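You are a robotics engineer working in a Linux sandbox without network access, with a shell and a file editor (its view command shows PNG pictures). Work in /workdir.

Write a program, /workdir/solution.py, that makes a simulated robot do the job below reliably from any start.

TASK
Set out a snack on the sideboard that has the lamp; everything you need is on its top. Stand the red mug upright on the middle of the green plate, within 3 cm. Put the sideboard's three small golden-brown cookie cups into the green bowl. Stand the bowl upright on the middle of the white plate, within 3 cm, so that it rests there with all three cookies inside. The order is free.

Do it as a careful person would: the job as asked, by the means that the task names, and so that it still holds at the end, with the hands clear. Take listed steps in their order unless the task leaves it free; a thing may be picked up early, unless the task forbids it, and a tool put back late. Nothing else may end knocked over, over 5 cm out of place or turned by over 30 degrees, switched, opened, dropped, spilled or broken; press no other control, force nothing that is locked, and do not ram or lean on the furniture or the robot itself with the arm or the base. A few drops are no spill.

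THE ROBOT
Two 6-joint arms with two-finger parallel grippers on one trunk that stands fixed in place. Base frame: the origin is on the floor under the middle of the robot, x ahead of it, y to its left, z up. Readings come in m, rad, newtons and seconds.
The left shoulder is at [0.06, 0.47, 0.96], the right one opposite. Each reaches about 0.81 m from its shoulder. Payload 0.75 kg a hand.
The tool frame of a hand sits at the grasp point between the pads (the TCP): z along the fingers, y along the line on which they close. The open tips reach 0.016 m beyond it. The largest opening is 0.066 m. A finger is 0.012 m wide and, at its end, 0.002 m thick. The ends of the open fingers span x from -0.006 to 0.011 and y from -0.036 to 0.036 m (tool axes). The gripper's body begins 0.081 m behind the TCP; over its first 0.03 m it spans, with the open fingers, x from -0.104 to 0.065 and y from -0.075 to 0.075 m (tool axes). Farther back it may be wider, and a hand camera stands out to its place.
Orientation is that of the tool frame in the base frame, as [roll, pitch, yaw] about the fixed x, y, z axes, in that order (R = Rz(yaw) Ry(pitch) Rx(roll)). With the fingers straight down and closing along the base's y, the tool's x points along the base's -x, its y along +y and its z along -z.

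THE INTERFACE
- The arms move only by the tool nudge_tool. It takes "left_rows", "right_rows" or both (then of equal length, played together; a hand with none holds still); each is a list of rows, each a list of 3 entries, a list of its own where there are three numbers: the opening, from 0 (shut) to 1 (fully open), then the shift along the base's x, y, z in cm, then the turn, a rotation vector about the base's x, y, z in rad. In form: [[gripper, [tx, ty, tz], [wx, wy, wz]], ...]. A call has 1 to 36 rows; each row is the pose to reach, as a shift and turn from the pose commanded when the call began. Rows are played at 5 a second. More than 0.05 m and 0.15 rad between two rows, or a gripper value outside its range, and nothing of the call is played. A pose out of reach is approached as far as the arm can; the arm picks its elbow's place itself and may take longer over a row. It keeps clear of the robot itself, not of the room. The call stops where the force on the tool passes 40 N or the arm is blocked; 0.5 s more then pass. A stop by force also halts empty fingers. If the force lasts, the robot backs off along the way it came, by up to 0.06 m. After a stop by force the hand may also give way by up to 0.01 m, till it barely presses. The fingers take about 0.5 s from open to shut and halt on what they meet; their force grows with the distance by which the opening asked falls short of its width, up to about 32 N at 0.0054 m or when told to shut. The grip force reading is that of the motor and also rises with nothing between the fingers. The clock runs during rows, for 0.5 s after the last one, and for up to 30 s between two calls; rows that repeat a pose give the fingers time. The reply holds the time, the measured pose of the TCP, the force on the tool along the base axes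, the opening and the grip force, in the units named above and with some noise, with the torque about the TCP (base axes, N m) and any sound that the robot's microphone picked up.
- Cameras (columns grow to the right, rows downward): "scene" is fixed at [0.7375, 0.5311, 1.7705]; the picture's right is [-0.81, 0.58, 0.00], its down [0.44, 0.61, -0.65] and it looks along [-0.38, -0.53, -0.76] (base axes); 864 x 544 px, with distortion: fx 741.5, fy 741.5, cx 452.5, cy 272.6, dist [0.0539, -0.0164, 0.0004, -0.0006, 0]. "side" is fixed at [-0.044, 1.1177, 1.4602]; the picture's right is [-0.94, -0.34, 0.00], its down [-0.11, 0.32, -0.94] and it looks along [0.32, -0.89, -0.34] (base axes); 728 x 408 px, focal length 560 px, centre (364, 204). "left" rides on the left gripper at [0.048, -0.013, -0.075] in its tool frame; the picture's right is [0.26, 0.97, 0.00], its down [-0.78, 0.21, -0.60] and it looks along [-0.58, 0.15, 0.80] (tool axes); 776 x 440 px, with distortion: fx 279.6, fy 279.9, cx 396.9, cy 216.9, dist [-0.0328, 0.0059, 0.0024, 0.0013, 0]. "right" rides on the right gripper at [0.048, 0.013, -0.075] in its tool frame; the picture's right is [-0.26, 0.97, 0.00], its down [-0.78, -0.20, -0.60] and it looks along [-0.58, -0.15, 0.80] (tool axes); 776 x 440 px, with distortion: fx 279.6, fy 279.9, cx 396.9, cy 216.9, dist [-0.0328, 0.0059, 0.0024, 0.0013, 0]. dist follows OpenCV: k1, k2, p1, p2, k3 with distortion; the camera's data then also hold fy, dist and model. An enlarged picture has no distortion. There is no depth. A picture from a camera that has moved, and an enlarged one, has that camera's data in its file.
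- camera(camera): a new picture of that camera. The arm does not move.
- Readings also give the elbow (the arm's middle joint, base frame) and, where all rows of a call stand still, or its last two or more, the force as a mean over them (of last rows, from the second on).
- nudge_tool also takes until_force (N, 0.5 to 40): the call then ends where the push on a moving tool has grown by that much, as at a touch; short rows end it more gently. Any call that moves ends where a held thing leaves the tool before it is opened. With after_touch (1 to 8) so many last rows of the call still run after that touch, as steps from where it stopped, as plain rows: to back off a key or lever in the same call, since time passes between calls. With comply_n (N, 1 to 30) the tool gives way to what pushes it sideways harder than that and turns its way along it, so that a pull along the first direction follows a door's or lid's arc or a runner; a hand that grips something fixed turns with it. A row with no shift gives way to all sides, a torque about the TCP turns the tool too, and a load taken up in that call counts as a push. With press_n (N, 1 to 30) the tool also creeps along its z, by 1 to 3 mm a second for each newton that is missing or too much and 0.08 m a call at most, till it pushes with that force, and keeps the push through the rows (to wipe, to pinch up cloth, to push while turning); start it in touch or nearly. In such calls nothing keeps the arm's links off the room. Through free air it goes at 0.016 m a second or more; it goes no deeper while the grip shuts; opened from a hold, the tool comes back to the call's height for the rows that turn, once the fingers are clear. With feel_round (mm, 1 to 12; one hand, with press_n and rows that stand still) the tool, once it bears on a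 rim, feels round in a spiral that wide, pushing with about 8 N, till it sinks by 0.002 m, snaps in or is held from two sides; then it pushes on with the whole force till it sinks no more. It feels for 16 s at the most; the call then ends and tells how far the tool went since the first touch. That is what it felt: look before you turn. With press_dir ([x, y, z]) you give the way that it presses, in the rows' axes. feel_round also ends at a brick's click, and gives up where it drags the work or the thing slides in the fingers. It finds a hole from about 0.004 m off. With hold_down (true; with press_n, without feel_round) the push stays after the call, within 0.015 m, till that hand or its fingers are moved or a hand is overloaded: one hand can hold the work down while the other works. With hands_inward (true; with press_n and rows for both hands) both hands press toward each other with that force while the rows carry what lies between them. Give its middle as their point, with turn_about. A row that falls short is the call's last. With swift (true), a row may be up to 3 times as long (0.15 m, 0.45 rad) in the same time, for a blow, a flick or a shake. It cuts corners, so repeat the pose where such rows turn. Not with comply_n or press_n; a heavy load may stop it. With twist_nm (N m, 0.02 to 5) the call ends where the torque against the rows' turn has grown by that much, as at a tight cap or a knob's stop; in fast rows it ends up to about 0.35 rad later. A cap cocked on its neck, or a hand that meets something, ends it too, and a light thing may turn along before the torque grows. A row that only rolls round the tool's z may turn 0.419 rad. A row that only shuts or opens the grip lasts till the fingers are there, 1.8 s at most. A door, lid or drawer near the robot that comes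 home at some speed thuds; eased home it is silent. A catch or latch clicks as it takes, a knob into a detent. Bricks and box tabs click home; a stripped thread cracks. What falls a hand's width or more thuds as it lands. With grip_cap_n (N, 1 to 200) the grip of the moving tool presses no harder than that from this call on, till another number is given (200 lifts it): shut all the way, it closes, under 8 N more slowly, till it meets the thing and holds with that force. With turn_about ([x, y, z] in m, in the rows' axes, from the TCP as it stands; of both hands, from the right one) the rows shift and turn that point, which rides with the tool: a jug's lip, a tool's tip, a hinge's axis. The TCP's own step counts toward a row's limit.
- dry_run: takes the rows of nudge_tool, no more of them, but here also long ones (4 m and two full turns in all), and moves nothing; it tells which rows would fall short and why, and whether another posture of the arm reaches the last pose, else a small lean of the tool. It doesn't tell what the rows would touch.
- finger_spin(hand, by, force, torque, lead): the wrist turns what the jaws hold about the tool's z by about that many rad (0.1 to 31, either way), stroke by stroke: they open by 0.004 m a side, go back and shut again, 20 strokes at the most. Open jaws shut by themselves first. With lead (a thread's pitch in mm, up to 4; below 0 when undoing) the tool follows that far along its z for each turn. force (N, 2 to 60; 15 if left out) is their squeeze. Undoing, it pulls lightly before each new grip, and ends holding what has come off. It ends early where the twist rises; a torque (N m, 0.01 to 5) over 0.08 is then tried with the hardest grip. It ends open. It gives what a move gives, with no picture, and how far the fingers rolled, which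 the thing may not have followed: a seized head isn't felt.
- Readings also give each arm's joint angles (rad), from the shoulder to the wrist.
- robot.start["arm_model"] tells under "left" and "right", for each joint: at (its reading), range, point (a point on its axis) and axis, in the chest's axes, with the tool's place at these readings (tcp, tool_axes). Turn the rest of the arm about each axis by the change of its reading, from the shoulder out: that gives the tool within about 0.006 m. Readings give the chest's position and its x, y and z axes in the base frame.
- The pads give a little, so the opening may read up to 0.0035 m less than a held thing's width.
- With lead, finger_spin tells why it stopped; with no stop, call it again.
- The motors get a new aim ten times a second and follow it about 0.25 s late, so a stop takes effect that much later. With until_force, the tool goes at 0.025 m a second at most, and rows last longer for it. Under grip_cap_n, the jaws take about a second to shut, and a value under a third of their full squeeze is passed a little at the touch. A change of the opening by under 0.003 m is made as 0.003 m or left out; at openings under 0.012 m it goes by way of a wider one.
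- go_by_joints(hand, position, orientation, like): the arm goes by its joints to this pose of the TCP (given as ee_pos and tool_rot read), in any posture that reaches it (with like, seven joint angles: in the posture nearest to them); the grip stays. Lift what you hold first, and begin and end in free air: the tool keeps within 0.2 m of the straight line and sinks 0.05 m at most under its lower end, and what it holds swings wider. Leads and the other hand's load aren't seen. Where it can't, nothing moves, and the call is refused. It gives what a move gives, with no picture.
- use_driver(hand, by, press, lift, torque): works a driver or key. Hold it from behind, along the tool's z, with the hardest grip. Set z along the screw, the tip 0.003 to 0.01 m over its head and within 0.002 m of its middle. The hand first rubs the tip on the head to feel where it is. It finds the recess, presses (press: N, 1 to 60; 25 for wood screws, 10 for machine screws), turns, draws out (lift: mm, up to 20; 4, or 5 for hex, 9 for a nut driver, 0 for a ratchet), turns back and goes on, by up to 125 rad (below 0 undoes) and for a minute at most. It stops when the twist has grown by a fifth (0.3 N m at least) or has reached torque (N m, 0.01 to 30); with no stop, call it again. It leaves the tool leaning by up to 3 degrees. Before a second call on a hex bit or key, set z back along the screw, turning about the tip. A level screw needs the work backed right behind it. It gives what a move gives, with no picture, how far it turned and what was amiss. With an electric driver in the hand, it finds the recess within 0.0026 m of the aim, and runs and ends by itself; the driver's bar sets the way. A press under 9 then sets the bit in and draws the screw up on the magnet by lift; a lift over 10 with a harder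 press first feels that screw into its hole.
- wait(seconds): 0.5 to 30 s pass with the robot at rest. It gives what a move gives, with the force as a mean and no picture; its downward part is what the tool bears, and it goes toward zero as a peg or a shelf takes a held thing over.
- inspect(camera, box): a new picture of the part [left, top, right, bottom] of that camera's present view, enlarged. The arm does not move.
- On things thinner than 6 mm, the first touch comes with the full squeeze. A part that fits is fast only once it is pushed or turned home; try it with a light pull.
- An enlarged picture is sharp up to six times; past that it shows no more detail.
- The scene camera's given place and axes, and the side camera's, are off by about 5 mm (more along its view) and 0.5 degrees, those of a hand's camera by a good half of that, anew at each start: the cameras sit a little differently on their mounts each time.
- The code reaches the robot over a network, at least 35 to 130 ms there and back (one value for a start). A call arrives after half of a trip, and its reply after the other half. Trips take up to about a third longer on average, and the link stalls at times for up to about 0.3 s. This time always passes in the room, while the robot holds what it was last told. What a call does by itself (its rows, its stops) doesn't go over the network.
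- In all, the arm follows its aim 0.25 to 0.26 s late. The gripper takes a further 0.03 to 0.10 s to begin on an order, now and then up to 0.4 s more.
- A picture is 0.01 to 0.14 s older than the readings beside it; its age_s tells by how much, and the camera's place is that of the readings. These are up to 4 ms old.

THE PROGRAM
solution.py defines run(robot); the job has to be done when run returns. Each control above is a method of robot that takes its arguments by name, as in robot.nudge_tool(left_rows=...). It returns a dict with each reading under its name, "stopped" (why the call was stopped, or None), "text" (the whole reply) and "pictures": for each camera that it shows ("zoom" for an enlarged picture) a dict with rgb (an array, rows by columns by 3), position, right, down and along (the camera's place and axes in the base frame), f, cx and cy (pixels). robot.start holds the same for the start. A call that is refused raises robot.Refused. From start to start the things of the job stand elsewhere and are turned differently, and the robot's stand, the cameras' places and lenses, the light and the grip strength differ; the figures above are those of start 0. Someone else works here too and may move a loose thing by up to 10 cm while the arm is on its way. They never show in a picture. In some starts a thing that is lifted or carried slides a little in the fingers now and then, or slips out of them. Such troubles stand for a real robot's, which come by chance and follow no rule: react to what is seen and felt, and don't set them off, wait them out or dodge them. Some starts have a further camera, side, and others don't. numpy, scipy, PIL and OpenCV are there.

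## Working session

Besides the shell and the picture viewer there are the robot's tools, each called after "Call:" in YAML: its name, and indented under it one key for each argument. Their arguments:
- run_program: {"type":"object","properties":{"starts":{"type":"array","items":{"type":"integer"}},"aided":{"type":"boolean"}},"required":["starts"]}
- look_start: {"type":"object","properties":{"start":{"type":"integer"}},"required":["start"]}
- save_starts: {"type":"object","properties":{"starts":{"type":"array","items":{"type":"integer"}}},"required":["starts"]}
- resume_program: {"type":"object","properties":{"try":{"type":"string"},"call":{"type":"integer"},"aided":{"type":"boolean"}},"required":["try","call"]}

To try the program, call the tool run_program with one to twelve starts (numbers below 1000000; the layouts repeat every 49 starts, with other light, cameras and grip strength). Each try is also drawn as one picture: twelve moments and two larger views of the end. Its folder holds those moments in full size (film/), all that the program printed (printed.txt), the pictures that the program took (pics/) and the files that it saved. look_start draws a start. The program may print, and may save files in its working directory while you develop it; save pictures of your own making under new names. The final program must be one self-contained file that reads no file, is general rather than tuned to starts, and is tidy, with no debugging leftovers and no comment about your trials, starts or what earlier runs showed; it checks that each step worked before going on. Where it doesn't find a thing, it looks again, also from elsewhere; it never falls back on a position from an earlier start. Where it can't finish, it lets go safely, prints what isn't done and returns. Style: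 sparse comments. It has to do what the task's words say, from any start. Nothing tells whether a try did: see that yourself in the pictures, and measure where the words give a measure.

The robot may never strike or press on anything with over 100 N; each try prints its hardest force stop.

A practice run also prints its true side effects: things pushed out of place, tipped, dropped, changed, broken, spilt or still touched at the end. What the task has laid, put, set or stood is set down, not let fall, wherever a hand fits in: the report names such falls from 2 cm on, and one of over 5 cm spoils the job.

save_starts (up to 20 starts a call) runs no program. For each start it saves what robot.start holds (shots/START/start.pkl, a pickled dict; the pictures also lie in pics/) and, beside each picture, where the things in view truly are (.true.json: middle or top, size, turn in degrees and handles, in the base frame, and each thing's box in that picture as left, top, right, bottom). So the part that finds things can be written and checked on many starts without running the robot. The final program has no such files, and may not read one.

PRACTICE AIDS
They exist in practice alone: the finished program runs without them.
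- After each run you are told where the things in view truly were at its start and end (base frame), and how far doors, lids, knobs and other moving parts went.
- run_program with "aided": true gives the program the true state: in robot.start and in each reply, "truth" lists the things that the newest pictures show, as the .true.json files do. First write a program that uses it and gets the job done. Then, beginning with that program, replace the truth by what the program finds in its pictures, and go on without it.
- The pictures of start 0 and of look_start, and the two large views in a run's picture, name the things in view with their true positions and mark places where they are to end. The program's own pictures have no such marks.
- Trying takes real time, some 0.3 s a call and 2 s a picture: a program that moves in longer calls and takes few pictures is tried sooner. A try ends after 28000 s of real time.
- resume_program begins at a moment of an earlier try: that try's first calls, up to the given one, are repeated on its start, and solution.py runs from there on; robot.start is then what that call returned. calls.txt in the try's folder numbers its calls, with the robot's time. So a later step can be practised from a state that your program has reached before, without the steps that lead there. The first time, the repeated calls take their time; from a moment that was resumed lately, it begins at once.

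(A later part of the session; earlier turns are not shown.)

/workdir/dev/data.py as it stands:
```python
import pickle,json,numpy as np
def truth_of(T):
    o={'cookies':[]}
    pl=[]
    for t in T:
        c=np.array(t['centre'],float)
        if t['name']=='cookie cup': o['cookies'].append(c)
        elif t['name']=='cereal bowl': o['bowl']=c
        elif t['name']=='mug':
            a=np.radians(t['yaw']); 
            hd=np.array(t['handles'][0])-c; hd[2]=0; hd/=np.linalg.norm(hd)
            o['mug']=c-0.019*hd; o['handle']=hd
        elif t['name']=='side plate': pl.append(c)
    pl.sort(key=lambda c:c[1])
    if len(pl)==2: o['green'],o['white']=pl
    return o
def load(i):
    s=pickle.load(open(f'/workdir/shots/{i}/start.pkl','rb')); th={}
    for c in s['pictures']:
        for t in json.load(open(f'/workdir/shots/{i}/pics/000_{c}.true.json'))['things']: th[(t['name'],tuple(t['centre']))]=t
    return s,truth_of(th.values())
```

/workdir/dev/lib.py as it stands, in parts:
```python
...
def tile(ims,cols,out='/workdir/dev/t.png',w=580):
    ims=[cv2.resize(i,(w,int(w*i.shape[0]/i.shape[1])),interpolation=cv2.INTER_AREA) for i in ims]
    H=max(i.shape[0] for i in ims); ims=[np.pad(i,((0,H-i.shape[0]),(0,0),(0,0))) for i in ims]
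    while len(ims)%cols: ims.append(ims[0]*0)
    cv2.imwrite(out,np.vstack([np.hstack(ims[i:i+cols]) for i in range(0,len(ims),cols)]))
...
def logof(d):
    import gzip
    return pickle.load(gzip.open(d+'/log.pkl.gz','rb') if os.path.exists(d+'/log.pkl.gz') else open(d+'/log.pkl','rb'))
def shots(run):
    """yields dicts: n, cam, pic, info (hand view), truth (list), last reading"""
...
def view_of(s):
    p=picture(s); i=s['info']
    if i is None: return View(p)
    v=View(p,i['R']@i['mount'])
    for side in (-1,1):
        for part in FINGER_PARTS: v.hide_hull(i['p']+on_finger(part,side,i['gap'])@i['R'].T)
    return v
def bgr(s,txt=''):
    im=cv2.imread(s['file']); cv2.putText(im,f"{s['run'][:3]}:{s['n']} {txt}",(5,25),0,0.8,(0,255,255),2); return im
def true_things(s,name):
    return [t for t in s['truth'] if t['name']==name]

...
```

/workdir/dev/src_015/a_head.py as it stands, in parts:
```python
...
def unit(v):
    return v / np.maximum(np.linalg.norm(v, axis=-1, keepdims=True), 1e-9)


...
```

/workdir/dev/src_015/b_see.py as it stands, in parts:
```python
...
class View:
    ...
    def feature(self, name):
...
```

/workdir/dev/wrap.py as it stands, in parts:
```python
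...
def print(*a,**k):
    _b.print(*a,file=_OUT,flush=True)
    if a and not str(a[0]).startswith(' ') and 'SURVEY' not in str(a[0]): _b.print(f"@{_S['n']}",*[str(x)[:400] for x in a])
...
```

```bash
cd /workdir; echo 70; awk '/ look mug/{f=1} f' runs/018_start70/log.txt | cut -c1-130 | grep -v -E 'fit (bowl|green|white)' | sed -n '4,62p' | grep -v '^      ~' | awk '!/ r mv/ || NR>24'; echo 76; sed -n '/^Looking again: the mug is not/,$p' runs/018_start76/log.txt | grep -v -E 'fit (bowl|green|white)|SURVEY' | cut -c1-130 | sed -n '10,34p'
```

```text
70
  119 grip (0, 200) g7.8 f32.8 at[403 -47 981]
  121 tracked mug[432 -66 1025] tr0.82 tl8 e[4 -14 -8]/10 drop 6 bottom 27
  123 tracked mug[462 -69 1039] tr0.80 tl8 e[4 -13 -8]/10 drop 6 bottom 41
  125 tracked mug[502 -71 1036] tr0.79 tl7 e[2 -13 -8]/10 drop 6 bottom 38
  127 tracked mug[533 -71 1033] tr0.77 tl7 e[2 -12 -8]/10 drop 6 bottom 36
  129 tracked mug[565 -71 1037] tr0.79 tl8 e[2 -12 -8]/10 drop 6 bottom 39
  131 tracked mug[597 -71 1037] tr0.79 tl10 e[0 -12 -7]/12 drop 5 bottom 38
  132 fit mug[597 -71 1037] -> mug[590 -70 1037] tr0.98 tl12 e[-7 -13 -8]/12
  held guess foot[612 -65 944] used foot[610 -63 944] plate[599 -79 919]
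  138 lower [977 8] True at[563 -50 991]
  139 grip (0.42,) g27.8 f0.1 at[564 -50 992]
  handle [-26 -97 0]
  144 fit mug[585 -60 1000] -> mug[582 -52 1000] tr1.00 tl0 e[1 3 -1]/0
146 SURVEY bias[8 6] bowl[610 131 974] tr1.00 tl1 e[1 5 -1]/1 | mug[582 -52 1000] tr1.00 tl0 e[1 3 -1]/0 | green[599 -79 919] tr0.
   147 205s r mv[516 -58 1051] e[-1 -1 -9] F[-16 -16 -5] g27.8
  148 look mug[584 -66 998] tr0.83 tl0 e[3 -11 -3]/0 mt0.70 handle[26 -97] v0.37
   149 208s r mv[541 -53 1017] e[0 -1 -0] F[-19 -15 -5] g27.8
  150 look mug[597 -60 996] tr0.82 tl0 e[15 -4 -5]/0 mt0.72 handle[26 -97] v0.68
   151 210s r mv[553 -47 1015] e[1 0 2] F[-21 -16 -7] g27.8
  152 look mug[600 -58 995] tr0.92 tl0 e[18 -3 -6]/0 mt0.75 handle[26 -97] v1.11
   153 212s r mv[579 -28 983] e[1 -0 -2] F[-22 -19 -4] g27.8
  154 grip (0, 200) g10.7 f33.7 at[580 -29 982]
   155 215s r mv[580 -29 1012] e[5 3 6] F[-0 0 -12] g5.7
  156 tracked mug[615 -49 1022] tr0.72 tl16 e[8 -10 -19]/19 drop 7 bottom 22
   157 217s r mv[585 -25 1038] e[-2 -2 -3] F[26 21 1] g5.5
Looking again: the mug slid in the fingers.
   158 219s r mv[596 -30 988] e[-1 -4 5] F[-0 -0 4] g5.5
  162 lower [974 6] True at[597 -32 986]
  163 grip (0.42,) g27.3 f0.6 at[597 -33 983]
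   164 225s r mv[564 -59 1026] e[2 0 -1] F[19 16 1] g27.3
   165 227s r mv[566 -59 1040] e[1 1 1] F[-1 -1 -10] g27.3
   166 232s r mv[267 -313 1090] e[-2 -2 8] F[10 9 6] g27.3
  169 fit mug[640 -65 1000] -> mug[632 -64 1000] tr0.78 tl7 e[1 -22 -5]/11
76
  151 fit mug[287 -146 994] -> None
Looking again: the mug is not where it was.
   152 199s r mv[267 -313 1090] e[0 2 5] F[1 2 -9] g29.0
  155 fit mug[290 -150 994] -> mug[287 -146 994] tr0.79 tl1 e[-5 4 0]/0
   158 205s r mv[240 -149 1060] e[-1 -3 -6] F[1 -2 4] g29.0
  159 look mug[295 -160 994] tr0.63 tl0 e[3 -10 -0]/0 mt0.91 handle[-0 -100] v0.28
   160 207s r mv[257 -149 1020] e[1 1 -2] F[-1 1 8] g29.0
  161 look mug[297 -159 993] tr0.62 tl0 e[5 -9 -1]/0 mt0.91 handle[-0 -100] v0.64
   162 209s r mv[268 -135 981] e[0 -1 -2] F[0 2 8] g29.0
  163 grip (0, 200) g6.4 f30.8 at[269 -136 978]
      ~164 mug [282 -146 950] tilt 25 d25
   164 212s r mv[269 -136 1014] e[2 4 13] F[1 1 -5] g3.5
  165 tracked mug[296 -151 996] tr0.62 tl19 e[17 -24 -1]/25 drop 44 bottom -4
Looking again: the mug slid in the fingers.
      ~166 mug [306 -367 31] tilt 89 d946
!!STOP stopped in row 1 (right hand): the held thing left the tool; the commanded pose is now the measured one
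Looking again: the right hand lost what it held.
  167 grip (0.42,) g28.1 f0.1 at[271 -131 1033]
   168 217s r mv[259 -149 1089] e[0 2 4] F[1 0 -10] g28.1
   169 219s r mv[267 -313 1090] e[-3 -1 2] F[10 9 6] g28.1
  172 fit mug[297 -159 994] -> None
  173 fit mug[765 555 994] -> None
   176 224s l mv[300 200 1110] e[2 -1 -3] F[-9 11 -10] g66.0
  177 fit mug[297 -159 994] -> None
  177 fit mug[525 390 994] -> None
```

```bash
cd /workdir/dev; cat > t23.py <<'E'
from lib import *
ims=[]
for run,ns in (('018_start79',(121,)),('018_start76',(135,160,162,165)),('018_start70',(157,175))):
    S=shots(run)
    ims+=[bgr(s,run[-2:]) for s in S if s['cam']=='right' and any(abs(s['n']-n)<1 for n in ns)]
    print(run,[s['n'] for s in S if s['cam']=='right'][:16])
tile(ims,2,w=600)
E
python3 t23.py
```

```text
018_start79 [121, 129, 137, 145, 153, 161, 169, 177]
018_start76 [135, 143, 151, 159, 161, 165, 188, 190, 212, 214, 233, 235, 254, 256, 275, 277]
018_start70 [115, 117, 121, 123, 125, 127, 129, 131, 148, 150, 152, 156, 173, 175, 184, 186]
```

View /workdir/dev/t.png

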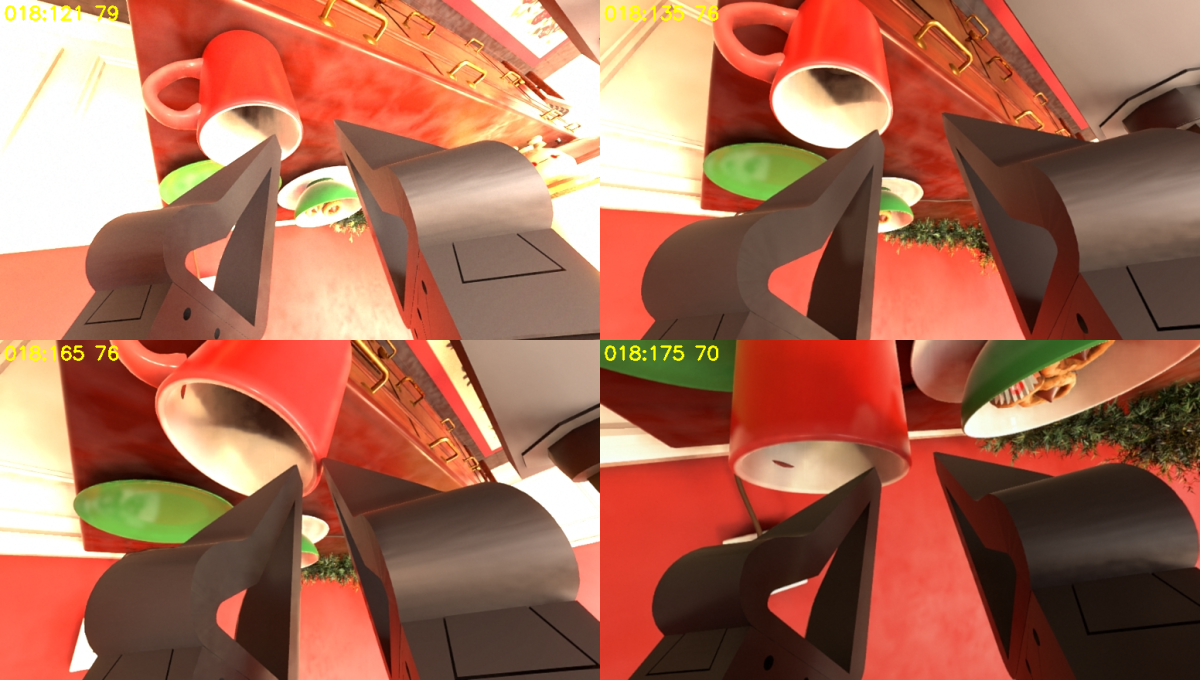

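```bash
cd /workdir/dev; cat > t24.py <<'E'
from lib import *
def mugs(run,a,b):
    L=logof('/workdir/runs/'+run); last=None
    for n,name,kw,r in L:
        if a<=n<=b and 'truth' in r:
            m=[t for t in r['truth'] if t['name']=='mug']
            if not m: continue
            m=m[0]; key=(m['centre'],m['yaw'],m['tilt'])
            if key!=last: print(n,name[:5],np.round(np.array(r.get('right_ee_pos',[0]))*1000),r.get('right_finger_gap'),m['centre'],m['yaw'],m['tilt'],m['handles'],m['foot_top_z'])
            last=key
mugs('017_start1',13,16); mugs('017_start1',31,42); print(); mugs('018_start70',117,120);mugs('018_start70',130,141)
E
python3 t24.py; grep -h EXP ../runs/012*/log.txt | awk '{k=$2" "$3" "$4; split($8,t,">"); s[k]=s[k]" "t[2]"/"$14} END{for(k in s) print k, s[k]}' | sort
```

```text
13 camer [0] None [0.396, -0.159, 0.947] -90.0 0 [[0.396, -0.213, 0.955]] [0.9, 0.995]
15 nudge [ 367. -121.  979.] 0.0067 [0.39, -0.161, 0.95] -97.0 5 [[0.382, -0.215, 0.958]] [0.899, 1.0]
16 nudge [ 369. -119. 1018.] 0.0067 [0.392, -0.159, 0.988] -98.0 5 [[0.384, -0.212, 0.995]] [0.937, 1.04]
31 nudge [ 584. -152. 1018.] 0.005 [0.606, -0.193, 0.986] -103.0 15 [[0.592, -0.246, 0.986]] [0.923, 1.049]
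34 nudge [ 566. -158. 1004.] 0.005 [0.587, -0.2, 0.972] -103.0 14 [[0.573, -0.252, 0.972]] [0.91, 1.033]
35 nudge [ 562. -155.  992.] 0.005 [0.584, -0.196, 0.96] -103.0 14 [[0.57, -0.248, 0.961]] [0.898, 1.022]
36 nudge [ 561. -155.  990.] 0.005 [0.583, -0.196, 0.958] -103.0 14 [[0.57, -0.249, 0.958]] [0.896, 1.02]
37 nudge [ 562. -154.  990.] 0.005 [0.584, -0.195, 0.958] -103.0 15 [[0.571, -0.248, 0.958]] [0.895, 1.02]
38 nudge [ 562. -155.  990.] 0.005 [0.584, -0.195, 0.958] -102.0 15 [[0.571, -0.248, 0.958]] [0.895, 1.021]
39 nudge [ 561. -154.  990.] 0.005 [0.584, -0.195, 0.958] -102.0 16 [[0.57, -0.248, 0.958]] [0.895, 1.021]
40 nudge [ 561. -154.  990.] 0.0281 [0.591, -0.181, 0.955] -75.0 4 [[0.604, -0.233, 0.963]] [0.905, 1.006]
41 nudge [ 541. -163. 1045.] 0.0281 [0.586, -0.183, 0.954] -75.0 0 [[0.6, -0.235, 0.962]] [0.906, 1.001]

117 camer [0] None [0.423, -0.083, 0.947] -90.0 0 [[0.423, -0.137, 0.955]] [0.9, 0.995]
119 nudge [403. -47. 981.] 0.0078 [0.418, -0.081, 0.95] -93.0 4 [[0.415, -0.134, 0.959]] [0.899, 1.001]
120 nudge [ 405.  -44. 1021.] 0.0049 [0.43, -0.07, 0.986] -85.0 10 [[0.434, -0.124, 0.988]] [0.927, 1.044]
130 nudge [ 575.  -42. 1032.] 0.0049 [0.593, -0.077, 0.997] -97.0 12 [[0.585, -0.13, 0.999]] [0.937, 1.057]
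131 camer [0] None [0.594, -0.077, 0.997] -97.0 12 [[0.586, -0.13, 0.999]] [0.937, 1.058]
132 inspe [0] None [0.594, -0.076, 0.998] -97.0 12 [[0.586, -0.13, 0.999]] [0.938, 1.058]
133 nudge [ 567.  -50. 1015.] 0.0049 [0.585, -0.085, 0.981] -97.0 10 [[0.577, -0.138, 0.984]] [0.924, 1.038]
134 nudge [563. -50. 996.] 0.0049 [0.581, -0.085, 0.961] -97.0 9 [[0.574, -0.138, 0.965]] [0.904, 1.018]
135 nudge [563. -50. 992.] 0.0049 [0.581, -0.085, 0.957] -97.0 9 [[0.573, -0.138, 0.96]] [0.9, 1.014]
136 nudge [563. -50. 991.] 0.0049 [0.581, -0.084, 0.957] -97.0 10 [[0.573, -0.138, 0.96]] [0.899, 1.014]
139 nudge [564. -50. 992.] 0.0278 [0.588, -0.073, 0.954] -70.0 0 [[0.606, -0.123, 0.962]] [0.906, 1.001]
d14 f0 t0.38  5/3 2/0 2/2 4/3
d14 f0 t0.52  4/3 4/3 4/1 1/-0
d14 f7 t0.38  3/1 4/1 4/3 4/-1
d14 f7 t0.52  7/3 5/2 4/0 8/2
d22 f11 t0.38  12/6 4/1 4/1 5/3
d22 f11 t0.52  9/5 9/5 13/4 6/1
d22 f5 t0.38  3/1 4/2 1/0 2/1
d22 f5 t0.52  4/2 7/4 15/-3 6/3
d28 f14 t0.38  7/4 7/4 8/1 8/0
d28 f14 t0.52  12/1 7/-1
d28 f8 t0.38  6/2 3/2 3/0 9/2
d28 f8 t0.52  13/-4 13/-2
```

```bash
cd /workdir/dev; cat > mugset.py <<'E'
from lib import *
def axis_of(t):
    c=np.array(t['centre']); h=np.array(t['handles'][0])-c; h[2]=0
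    return c-0.019*unit(h)+[0,0,0.047]
def build():
    D=[]
    for d in sorted(glob.glob('/workdir/runs/0*')):
        k=int(os.path.basename(d)[:3])
        if k<9 or k in(11,): continue
        try: S=shots(d)
        except Exception as e: print(d,e); continue
        bad=0
        for s in S:
            if s['cam']!='right' or not s['info'] or s['info']['load'] or not s['truth']: continue
            m=true_things(s,'mug'); f=[f for f in s['fits'] if f['kind']=='mug' and not f['levelled']]
            if not m or not f or m[0]['tilt']>14: continue
            f=f[0]; bad+=f['out'] is None
            if bad>3 and f['out'] is None: continue
            s=dict(s); s['fit']={k:v for k,v in f.items() if k!='hidden'}; s['true']=axis_of(m[0]); s['tilt']=m[0]['tilt']; s['fits']=s['truth']=s['last']=None
            D.append(s)
    pickle.dump(D,open('mugset.pkl','wb')); print(len(D),sum(s['fit']['out'] is None for s in D))
if __name__=='__main__': build()
E
python3 mugset.py; cat > t25.py <<'E'
from lib import *
D=pickle.load(open('mugset.pkl','rb'))
tr=np.array([s['fit']['out'][2] if s['fit']['out'] else 0 for s in D]); print(np.percentile(tr,[2,5,10,25,50,75])*100)
idx=np.argsort(tr)[[0,3,6,9,12,15,18,21,24]]
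ims=[]
for i in idx:
    s=D[i]; v=view_of(s); r=np.nan_to_num(v.feature('red'))
    a=cv2.imread(s['file'])[:260,60:480]; b=cv2.applyColorMap(np.clip(r*128,0,255).astype(np.uint8),cv2.COLORMAP_TURBO)[:260,60:480]
    im=np.hstack([a,b]); cv2.putText(im,f"{s['run']}:{s['n']}",(5,250),0,0.7,(0,255,255),2); ims.append(im)
tile(ims[:8],2,w=640)
E
python3 t25.py
```

```text
357 9
[ 0.  69.  77.5 83.7 88.9 93.2]
```

View /workdir/dev/t.png

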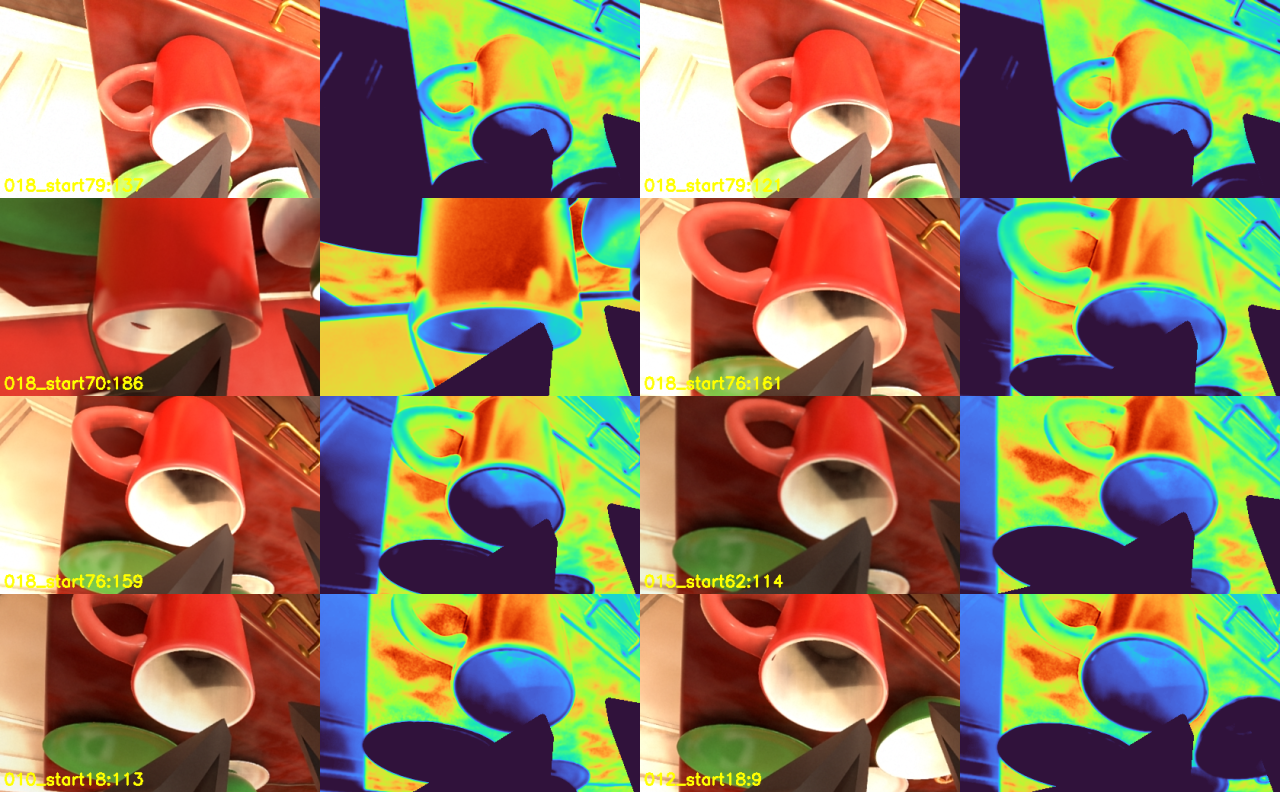

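```bash
cd /workdir; ls; wc -l src/*.py; cat build.sh; cat src/a_head.py
```

```text
build.sh
dev
pics
runs
shots
solution.py
src
start0
   91 src/a_head.py
  368 src/b_see.py
  223 src/c_move.py
  416 src/d_job.py
 1098 total
#!/bin/sh
cd /workdir; cat src/*.py > solution.py
[ "$1" = dev ] && cat dev/wrap.py >> solution.py
python3 -c "import ast;ast.parse(open('/workdir/solution.py').read())" && wc -l solution.py
"""Sets out the snack: cookie cups into the bowl, the bowl onto the white plate, the mug onto the green one."""
import contextlib
import itertools

import cv2
import numpy as np
from scipy.optimize import least_squares
from scipy.spatial.transform import Rotation

UP = np.array([0.0, 0.0, 1.0])
TOP = 0.9  # height of the sideboard
AREA = np.array([[0.24, -0.42], [0.80, 0.58]])  # the part of the top that is searched
PLATE_FLOOR = 0.006
COOKIE_SPOTS = 132  # spots of the 4 mm grid that a cookie covers in the bowl
PLATES = {"bowl": "white", "mug": "green"}
GOALS = {"cookies": "the three cookies in the bowl", "bowl": "the bowl on the middle of the white plate",
         "mug": "the mug on the middle of the green plate"}
NAMES = {"green": "green plate", "white": "white plate", "bowl": "bowl", "mug": "mug", "cookie": "cookie"}
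HANDLE = np.array([[0.052, 0.014], [0.062, 0.015], [0.070, 0.022], [0.073, 0.033], [0.072, 0.044],
                   [0.068, 0.055], [0.061, 0.065], [0.052, 0.073]])  # from the mug's axis, below its rim

# kind: radius of the edge that is seen, its height, the picture feature that falls across it, outer radius
RIMS = {
    "green": (0.100, 0.019, "green", 0.100),
    "white": (0.100, 0.020, "pale", 0.100),
    "bowl": (0.074, 0.068, "pale", 0.075),
    "mug": (0.039, 0.094, "red", 0.039),
    "cookie": (0.0245, 0.024, "light", 0.024),
}
EDGE_STEP = {"green": 0.25, "pale": 0.55, "light": 0.45, "finger": 0.5, "red": 0.35}

# A finger in tool axes, y counted outward from its pad: the outline near its tip, and its two bulky parts.
FINGER_OUTLINE = np.array([[0.0204, 0.0193, -0.0355], [0.0099, -0.0007, 0.0143],
                           [0.0001, -0.0008, 0.0139], [-0.0218, 0.0049, -0.05]])
FINGER_PARTS = (
    np.vstack([FINGER_OUTLINE, [[0.021, 0.0, -0.04], [-0.026, 0.006, -0.066], [0.0, 0.028, -0.066]]]),
    np.array([[x, y, z] for x, z in ((0.021, -0.037), (0.03, -0.048), (0.031, -0.058), (0.02, -0.07), (0.0, -0.066))
              for y in (0.002, 0.025)]),
)

UPPER_ARM, FOREARM, HAND = 0.3059, 0.300, 0.1997
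STRETCH = 0.57  # farthest that the wrist is taken from the shoulder
WIDEST = 0.066
PAD = np.array([0.003, 0.0, 0.0])  # middle of the pads, tool axes
GIVE = np.array([0.006, 0.0069, 0.0055])  # rad that waist, shoulder and elbow trail for each N m
SAG = np.array([0.0, -0.013, 0.0])
DRAG = np.array([[-0.65, 0.65], [-2.1, 3.7], [-1.5, 1.8]])  # N m read while a joint slides forward, backward
CLEAR_HEIGHT = TOP + 0.14
LOOKOUTS = (("left", 0.30, 0.20), ("left", 0.42, 0.12), ("left", 0.45, 0.30), ("left", 0.30, 0.34),
            ("left", 0.28, 0.05), ("right", 0.28, -0.22), ("right", 0.42, -0.15))


class Trouble(Exception):
    """A step did not work out."""


def unit(v):
    return v / np.maximum(np.linalg.norm(v, axis=-1, keepdims=True), 1e-9)


def heading(angle):
    angle = np.asarray(angle, float)
    return np.stack([np.cos(angle), np.sin(angle), 0 * angle], -1)


def bearing(v):
    return np.arctan2(v[1], v[0])


def wrap(angle):
    return (angle + np.pi) % (2 * np.pi) - np.pi


def turn(rotvec):
    return Rotation.from_rotvec(rotvec).as_matrix()


def apart(a, b):
    return np.linalg.norm((np.asarray(a) - np.asarray(b))[..., :2], axis=-1)


def at_height(p, z):
    return np.array([p[0], p[1], z])


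def spokes(n):
    return heading(np.arange(n) * 2 * np.pi / n)


def on_finger(points, side, gap):
    return (points + [0, gap / 2, 0]) * [1, side, 1]
```

```bash
cd /workdir; cat src/b_see.py
```

```text
# ---------------------------------------------------------------- seeing

class View:
    """One picture with its camera; what the robot's own body hides reads as NaN."""

    def __init__(self, picture, shift=0.0):
        self.origin = np.asarray(picture["position"], float) + shift
        self.axes = np.array([picture["right"], picture["down"], picture["along"]], float)
        self.focal = np.array([picture["f"], picture.get("fy", picture["f"])])
        self.centre = np.array([picture["cx"], picture["cy"]])
        self.dist = picture.get("dist")
        self.rgb = cv2.GaussianBlur(np.asarray(picture["rgb"], np.float32), (0, 0), 0.7)
        self.hidden = np.zeros(self.rgb.shape[:2], np.uint8)
        self.maps = {}

    def project(self, points):
        q = (points - self.origin) @ self.axes.T
        xy = q[..., :2] / np.maximum(q[..., 2:], 1e-3)
        if self.dist is not None:
            k1, k2, p1, p2, k3 = self.dist
            x, y = np.clip(xy[..., 0], -2, 2), np.clip(xy[..., 1], -2, 2)
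            r2 = np.minimum(x * x + y * y, 4.0)
            xy = xy * (1 + r2 * (k1 + r2 * (k2 + r2 * k3)))[..., None] + np.stack(
                [2 * p1 * x * y + p2 * (r2 + 2 * x * x), p1 * (r2 + 2 * y * y) + 2 * p2 * x * y], -1)
        return np.clip(xy * self.focal + self.centre, -9000, 9000)

    def pixels(self, length, point):
        return length * self.focal[0] / max((point - self.origin) @ self.axes[2], 0.03)

    def at_level(self, point, z):
        return point + (self.origin - point) * (z - point[..., 2:]) / (self.origin[2] - point[..., 2:])

    def hide_hull(self, points):
        hull = cv2.convexHull(self.project(points).astype(np.int32))
        cv2.fillConvexPoly(self.hidden, hull, 1)
        cv2.polylines(self.hidden, [hull], True, 1, 7)
        self.maps.clear()

    def hide_balls(self, centres, radius):
        for centre in centres:
            if (centre - self.origin) @ self.axes[2] > 0.1:
                u, v = self.project(centre).astype(int)
                cv2.circle(self.hidden, (int(u), int(v)), int(self.pixels(radius, centre)), 1, -1)
        self.maps.clear()

    def feature(self, name):
        if name not in self.maps:
            r, g, b = cv2.split(self.rgb)
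            grey = (g + 6) / (r + 12)
            if name == "pale":
                value = np.log(b * ramp((b + 5) / (r + 5), 0.2, 0.42) + 25)
            elif name == "blue":
                value = np.log(b + 25)
            elif name == "light":
                value = np.log(g + 25)
            elif name == "green":
                value = (g - r) / (g + r + 12)
            elif name == "red":
                value = np.log((r + 8) / (g + 8))
            elif name == "gold":
                value = np.clip((g - b) / (g + 25) / 0.3, 0, 1) * ramp(grey, 0.4, 0.5) * ramp(grey, 1.15, 1.0)
            elif name == "glow":
                value = np.log(np.maximum(r - 1.2 * g, 0) + 25)
            else:
                value = ramp(grey, 0.4, 0.58) * ramp(grey, 1.2, 1.05) * ramp(g, 140, 100)
            self.maps[name] = np.where(self.hidden, np.nan, value).astype(np.float32)
        return self.maps[name]

    def read_pixels(self, name, uv):
        flat = uv.reshape(-1, 2).astype(np.float32)
        padded = np.concatenate([flat, np.zeros((-len(flat) % 1024, 2), np.float32)]).reshape(-1, 1024, 2)
        values = cv2.remap(self.feature(name), padded, None, cv2.INTER_LINEAR, borderValue=np.nan)
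        return values.ravel()[:len(flat)].reshape(uv.shape[:-1])

    def read(self, name, points):
        return self.read_pixels(name, self.project(points))

    def contrast(self, name, inner, outer, least_seen=0.5):
        """Share of the point pairs (last axis) across which the feature falls."""
        fall = np.clip((self.read(name, inner) - self.read(name, outer)) / EDGE_STEP[name], -0.5, 1)
        return mean_seen(fall, least_seen)


def ramp(value, zero, one):
    return np.clip((value - zero) / (one - zero), 0, 1)


def mean_seen(values, least_seen=0.01):
    seen = np.isfinite(values).sum(-1)
    return np.nansum(values, -1) / np.maximum(seen, least_seen * values.shape[-1])


def grid(low, high, step, z):
    x, y = np.meshgrid(np.arange(low[0], high[0], step), np.arange(low[1], high[1], step), indexing="ij")
    return np.stack([x, y, np.full_like(x, z)], -1)


def peaks(score, cells, least, most=8, spacing=0.025):
    smooth = cv2.GaussianBlur(score.astype(np.float32), (0, 0), 0.8)
    for _ in range(most):
        i = np.unravel_index(np.argmax(smooth), smooth.shape)
        if score[i] < least or smooth[i] < 0:
            return
        yield float(score[i]), cells[i]
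        smooth[apart(cells, cells[i]) < spacing] = -1


def fit_edges(view, name, model, start, spread, reach, slack=2.0):
    """Fits model(x) -> (edge points, tangents, points inside) to edges; gives x and the share of edge confirmed."""
    x = np.array(start, float)
    for width in np.maximum([reach, reach / 2, reach / 4, 0], 1.5 * slack):
        points, tangents, inside = model(x)
        uv = view.project(points)
        normal = unit(view.project(points + 0.001 * tangents) - uv)[:, ::-1] * [1, -1]
        normal *= np.sign(np.sum(normal * (uv - view.project(inside)), 1))[:, None]
        steps = np.arange(-width - 2, width + 2.01, 0.5)
        profile = view.read_pixels(name, uv[:, None] + steps[:, None] * normal[:, None])
        fall = (profile[:, :-8] - profile[:, 8:]) / EDGE_STEP[name]
        offsets = steps[4:-4]
        seen = np.isfinite(fall[:, len(offsets) // 2])
        if name == "pale":
            seen &= ~(profile[:, [0, -1]].min(1) > np.log(150))
        fall = np.nan_to_num(fall)
        best = np.argmax(fall * (1 - 0.4 * (offsets / width) ** 2), 1)
        good = fall[np.arange(len(best)), best] > 0.4
        if good.sum() < 8:
            return x, 0.0
        edge = (uv + offsets[best][:, None] * normal)[good]

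        def misfit(y):
            return np.sum((view.project(model(y)[0][good]) - edge) * normal[good], 1)

        def residuals(y):
            error = misfit(y)
            soft = max(slack / 2, width / 4)
            return np.r_[0.4 * np.sign(error) * np.sqrt(np.log1p((error / soft) ** 2)), (y - start) / spread]

        x = least_squares(residuals, x, x_scale=spread, max_nfev=25).x
    return x, float(np.sum(np.abs(misfit(x)) < slack) / max(np.sum(seen | good), 0.3 * len(seen)))


class Thing:
    """A round thing by its rim: middle, axis and how surely it was seen."""

    def __init__(self, kind, rim, axis=UP, trust=1.0):
        self.kind, self.rim, self.axis, self.trust = kind, np.array(rim, float), np.array(axis, float), trust
        self.radius = RIMS[kind][3]
        self.scene = None  # its rim as the scene camera alone placed it

    @property
    def middle(self):
        return (self.rim + self.foot) / 2

    @property
    def top(self):
        return max(self.rim[2], self.foot[2]) + self.radius * np.sin(self.tilt) + 0.018 * (self.kind == "cookie")

    @property
    def bottom(self):
        return self.foot[2] - 0.035 * np.sin(self.tilt)

    @property
    def foot(self):
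        return self.rim - RIMS[self.kind][1] * self.axis

    @property
    def tilt(self):
        return np.arccos(np.clip(self.axis[2], -1, 1))

    def hull(self):
        ring = outline("bowl", np.zeros(3), self.axis, np.ones(3))[0][::4] * self.radius / RIMS["bowl"][0]
        if self.kind == "cookie":
            return np.vstack([self.foot + 0.8 * ring, self.rim + ring, self.rim + ring + 0.014 * UP])
        if self.kind == "bowl":
            return np.vstack([self.rim + ring, self.middle + 0.87 * ring, self.foot + 0.5 * ring])
        return np.vstack([self.rim + ring, self.foot + ring])


def outline(kind, rim, axis, eye):
    """Edge points, tangents and inner points of a thing: its rim, or the mug's red wall as seen from eye."""
    radius, height = RIMS[kind][:2]
    ahead = unit(np.cross(axis, np.cross(eye - rim, axis)))
    aside = np.cross(axis, ahead)
    if kind == "cookie":
        ahead = np.cross(aside, unit(eye - rim))
    if kind != "mug":
        ring = spokes(48 if kind == "cookie" else 96)[:, :2]
        return rim + radius * ring @ [ahead, aside], ring @ [aside, -ahead], rim
    limb = np.arccos(min(radius / ((eye - rim) @ ahead + 1e-9), 0.9))
    arc, flank = np.linspace(-0.85, 0.85, 16) * limb, np.full(12, limb)
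    ring = heading(np.r_[arc, 0.9 * arc, flank, -flank])[:, :2]
    depth = np.r_[np.zeros(16), np.full(16, height - 0.003), np.tile(np.linspace(0.006, height - 0.012, 12), 2)]
    tangents = np.vstack([ring[:32] @ [aside, -ahead], np.tile(axis, (24, 1))])
    points = rim + radius * ring @ [ahead, aside] - depth[:, None] * axis
    return points, tangents, points + 0.005 * np.vstack(
        [np.tile(-axis, (16, 1)), np.tile(axis, (16, 1)), -ring[32:] @ [ahead, aside]])


def close_outline(kind, rim, axis, eye):
    """The mug's outline from close by, with most of its white opening."""
    ahead = unit(np.cross(axis, np.cross(eye - rim, axis)))
    aside = np.cross(axis, ahead)
    ring = heading(np.linspace(-2.2, 2.2, 90))[:, :2]
    out = ring @ [ahead, aside]
    lip = rim + 0.038 * out, ring @ [aside, -ahead], rim + 0.043 * out
    return [np.vstack([wall[16:], part]) for wall, part in zip(outline(kind, rim, axis, eye), lip)]


def fit_rim(view, guess, reach, lift, tilt, shape=outline):
    """Refines a thing on its outline; lift and tilt tell how far its height and axis may be off."""
    start = np.r_[guess.rim, 0, 0]
    hinges = np.linalg.svd(guess.axis[None])[2][1:]

    def axis(x):
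        return unit(guess.axis + x[3:] @ hinges)

    x, trust = fit_edges(view, RIMS[guess.kind][2], lambda x: shape(guess.kind, x[:3], axis(x), view.origin), start,
                         np.array([0.05, 0.05, lift, tilt, tilt]), np.clip(view.pixels(reach, guess.rim), 4, 40),
                         max(2.0, view.pixels(0.003 if guess.kind == "cookie" else 0.001, guess.rim)))
    return Thing(guess.kind, x[:3], axis(x), trust)


def find_held(view, mug, pinch):
    """The mug in the fingers, where it may have slid down and swung about the pinch."""
    view.maps["red"] = np.maximum(view.feature("red"), 0.65)  # shading inside the opening is no edge
    inward = unit(np.cross(mug.axis, np.cross(mug.rim - pinch, mug.axis)))
    angles = itertools.product(np.linspace(-0.16, 0.4, 9), np.linspace(-0.35, 0.35, 11), np.linspace(-0.36, 0.36, 13))
    swings = turn(np.array(list(angles)) @ [np.cross(mug.axis, inward), inward, mug.axis])
    guesses = []
    for slide in np.arange(-0.004, 0.045, 0.004):
        rim = mug.rim + (0.037 - (mug.rim - pinch) @ inward) * inward - slide * mug.axis
        points, _, inside = close_outline("mug", rim, mug.axis, view.origin)
        pairs = (pinch + (points + way * (inside - points) - pinch) @ swings.transpose(0, 2, 1) for way in (0.5, -0.5))
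        score = view.contrast("red", *pairs, 0.8)
        swing = swings[np.argmax(score)]
        guesses.append(Thing("mug", pinch + swing @ (rim - pinch), swing @ mug.axis, score.max()))
    guesses.sort(key=lambda guess: -guess.trust)
    fits = [fit_rim(view, guess, 0.004, 0.006, 0.08, close_outline) for guess in guesses[:3]]
    return max(fits, key=lambda fit: fit.trust)


def facing(view, middles, count):
    """Unit rings that face the camera."""
    ray = unit(view.origin - middles)[..., None, :]
    aside = unit(np.cross(UP, ray))
    ring = spokes(count)
    return ring[:, :1] * aside + ring[:, 1:2] * np.cross(ray, aside)


def looks_like(view, thing):
    """Whether the colours of a thing are those of its kind."""
    if thing.kind == "mug":
        return True
    if thing.kind == "cookie":
        out = facing(view, thing.rim, 24)
        face, around = thing.rim + np.vstack([0.006 * out, 0.012 * out, 0.018 * out]), thing.rim + 0.031 * out
        return (mean_seen(view.read("gold", face)) > 0.25 and np.nanstd(view.read("light", face)) > 0.12
                and mean_seen(view.read("green", around)) < -0.22 and mean_seen(view.read("gold", around)) < 0.5)
    edge = outline(thing.kind, thing.rim, thing.axis, view.origin)[0] - thing.rim
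    inside = thing.rim + 0.88 * edge
    tint = mean_seen(view.read("green", inside))
    if thing.kind == "green":
        return tint > -0.02 and np.nanmedian(np.abs(np.diff(view.read("light", inside[::4]))).tolist() + [0]) < 0.15
    lip = view.read("green", thing.rim + np.linspace(0.94, 1.1, 9)[:, None, None] * edge).max(0)
    return -0.3 < tint < 0.08 and (thing.kind == "white" or mean_seen(ramp(lip - tint, 0.03, 0.08)) > 0.2)


def mug_score(view, rims):
    """How well a red wall of the mug's size shows under each of these rims."""
    radius, height = RIMS["mug"][:2]
    ahead = unit((view.origin - rims) * [1, 1, 0])[..., None, :]
    aside, rims = np.cross(UP, ahead), rims[..., None, :]
    angles = np.linspace(-1.1, 1.1, 7)[:, None]
    arc = rims + radius * (np.cos(angles) * ahead + np.sin(angles) * aside)
    spine = rims - np.linspace(0.012, height - 0.015, 4)[:, None] * UP
    top = view.contrast("red", arc - 0.008 * UP, arc + 0.008 * UP)
    foot = view.contrast("red", arc - (height - 0.014) * UP, arc - (height + 0.007) * UP)
    left, right = (view.contrast("red", spine + 0.034 * way, spine + 0.046 * way) for way in (aside, -aside))
    wall = np.concatenate([arc - share * height * UP for share in (0.25, 0.5, 0.75)], -2)
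    edges = 0.35 * top + 0.15 * (foot + left + right) + 0.2 * np.minimum(left, right)
    return edges * mean_seen(ramp(view.read("red", wall), 0.7, 1.2), 0.5)


def find_rims(view, kind, box=AREA, floor=TOP, least=0.3):
    """Upright things of one kind within a box, the clearest first."""
    radius, height, name, _ = RIMS[kind]
    cells = grid(box[0], box[1], 0.005 if kind == "mug" else 0.004, floor + height)
    middles = cells[..., None, :]
    if kind == "mug":
        score = mug_score(view, cells)
    elif kind == "cookie":
        out, ring, crown = facing(view, cells, 20), spokes(20), middles + 0.009 * UP
        ball = view.contrast(name, middles + 0.018 * out, middles + 0.031 * out)
        crust = view.contrast(name, crown + 0.019 * ring, crown + 0.027 * ring)
        hollow = view.contrast(name, crown + 0.018 * ring, crown + 0.006 * ring)
        score = np.maximum(0.75 * ball, np.minimum(0.6 * crust + 0.4 * hollow, 2 * np.minimum(crust, hollow)))
    else:
        out = spokes(32)
        margins = (0.004, 0.002, 0.0) if kind == "bowl" else (0.004,)
        beyond = [view.read(name, middles + (radius + margin) * out) for margin in margins]
        fall = view.read(name, middles + (radius - 0.004) * out) - np.min(beyond, 0)
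        score = mean_seen(np.clip(fall / EDGE_STEP[name], -0.5, 1), 0.5)
    return [Thing(kind, cell, UP, value) for value, cell in peaks(score, cells, least)]


def best_fit(view, thing, within, levelled=False):
    """The thing as this view shows it near its place, or None; levelled, it is set at its expected height."""
    ray = view.origin - thing.rim
    slack = 0.002 + 0.03 * np.hypot(*ray[:2]) + 0.015 * abs(ray[2])
    box = np.array([thing.rim[:2] - within, thing.rim[:2] + within])
    least, tilt = (0.75, 0.003) if thing.kind == "cookie" else (0.55, 0.05)
    lifts = np.arange(-2, 3) * slack if ray[2] < 0.4 and thing.kind != "cookie" else [0]
    guesses = [guess for lift in lifts for guess in find_rims(view, thing.kind, box, thing.foot[2] + lift)[:3]]
    guesses.sort(key=lambda guess: apart(guess.rim, thing.rim) - guess.trust)
    fits = []
    for guess, reach in [(thing, 0.008), (thing, 0.016)] + [(guess, 0.008) for guess in guesses[:4]]:
        fit = fit_rim(view, Thing(thing.kind, guess.rim, thing.axis), reach, slack, tilt)
        if fit.trust > least and abs(fit.rim[2] - thing.rim[2]) < 0.004 + 3 * slack and looks_like(view, fit):
            if levelled:
                fit.rim = view.at_level(fit.rim, thing.rim[2])
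            if apart(fit.rim, thing.rim) < 1.3 * within:
                fits.append(fit)
    return max(fits, key=lambda fit: fit.trust - 2 * apart(fit.rim, thing.rim), default=None)


def handle_votes(view, mug):
    """For each way round an upright mug, how much this view speaks for a handle there."""
    view.hide_hull(mug.hull())
    bow = mug.rim + HANDLE[:, :1] * spokes(48)[:, None] - HANDLE[:, 1:] * UP
    across = 0.011 * unit(np.cross(np.gradient(bow, axis=1), bow - view.origin))
    ridge = view.read("glow", bow) - np.fmax(view.read("glow", bow + across), view.read("glow", bow - across))
    votes = np.nansum(np.clip(ridge / 0.3, 0, 1) - 0.3, 1) / len(HANDLE)
    return (np.roll(votes, 1) + 2 * votes + np.roll(votes, -1)) / 4


def contents(view, bowl):
    """The spots in the bowl, from its middle, that show the cookies' rough surface."""
    spots = grid([-0.07, -0.07], [0.07, 0.07], 0.001, -0.026)
    points = bowl.rim + spots
    pale = np.where(apart(view.at_level(points, bowl.rim[2]), bowl.rim) < 0.068, view.read("blue", points), np.nan)
    rough = np.abs(np.nan_to_num(pale - cv2.GaussianBlur(pale, (7, 7), 2)))
    rough = (cv2.GaussianBlur(rough, (0, 0), 2.5) > 0.025).astype(np.uint8)
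    rough = cv2.erode(cv2.morphologyEx(rough, cv2.MORPH_CLOSE, np.ones((9, 9))), np.ones((7, 7)))
    return spots[::4, ::4][rough[::4, ::4] > 0]


def mount_error(view, position, frame, gap):
    """Where a hand's camera truly sits against its reading (tool axes), from the fingers' outlines."""
    points, tangents, inside = [], [], []
    for side in (-1, 1):
        corners = on_finger(FINGER_OUTLINE, side, gap)
        for a, b, shares in ((1, 0, np.linspace(0.06, 0.8, 14)), (1, 2, np.linspace(0.25, 0.75, 5)),
                             (2, 3, np.linspace(0.06, 0.9, 14))):
            points.append(corners[a] + shares[:, None] * (corners[b] - corners[a]))
            tangents.append(np.tile(unit(corners[b] - corners[a]), (len(shares), 1)))
            inside.append(np.tile(corners.mean(0), (len(shares), 1)))
    points, tangents, inside = (np.concatenate(part) @ frame.T for part in (points, tangents, inside))
    points, inside = points + position, inside + position
    across = unit(np.cross(tangents, points - view.origin))
    across *= np.sign(np.sum(across * (inside - points), 1))[:, None]
    span = np.arange(-0.014, 0.0141, 0.0014)
    shifts = np.stack(np.meshgrid(span, span, span), -1).reshape(-1, 1, 3) @ frame.T
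    score = view.contrast("finger", points - shifts + 0.0012 * across, points - shifts - 0.0012 * across)
    shift, trust = fit_edges(view, "finger", lambda x: (points - x, tangents, inside - x),
                             shifts[np.argmax(score), 0], np.full(3, 0.01), 5)
    return frame.T @ shift, trust
```

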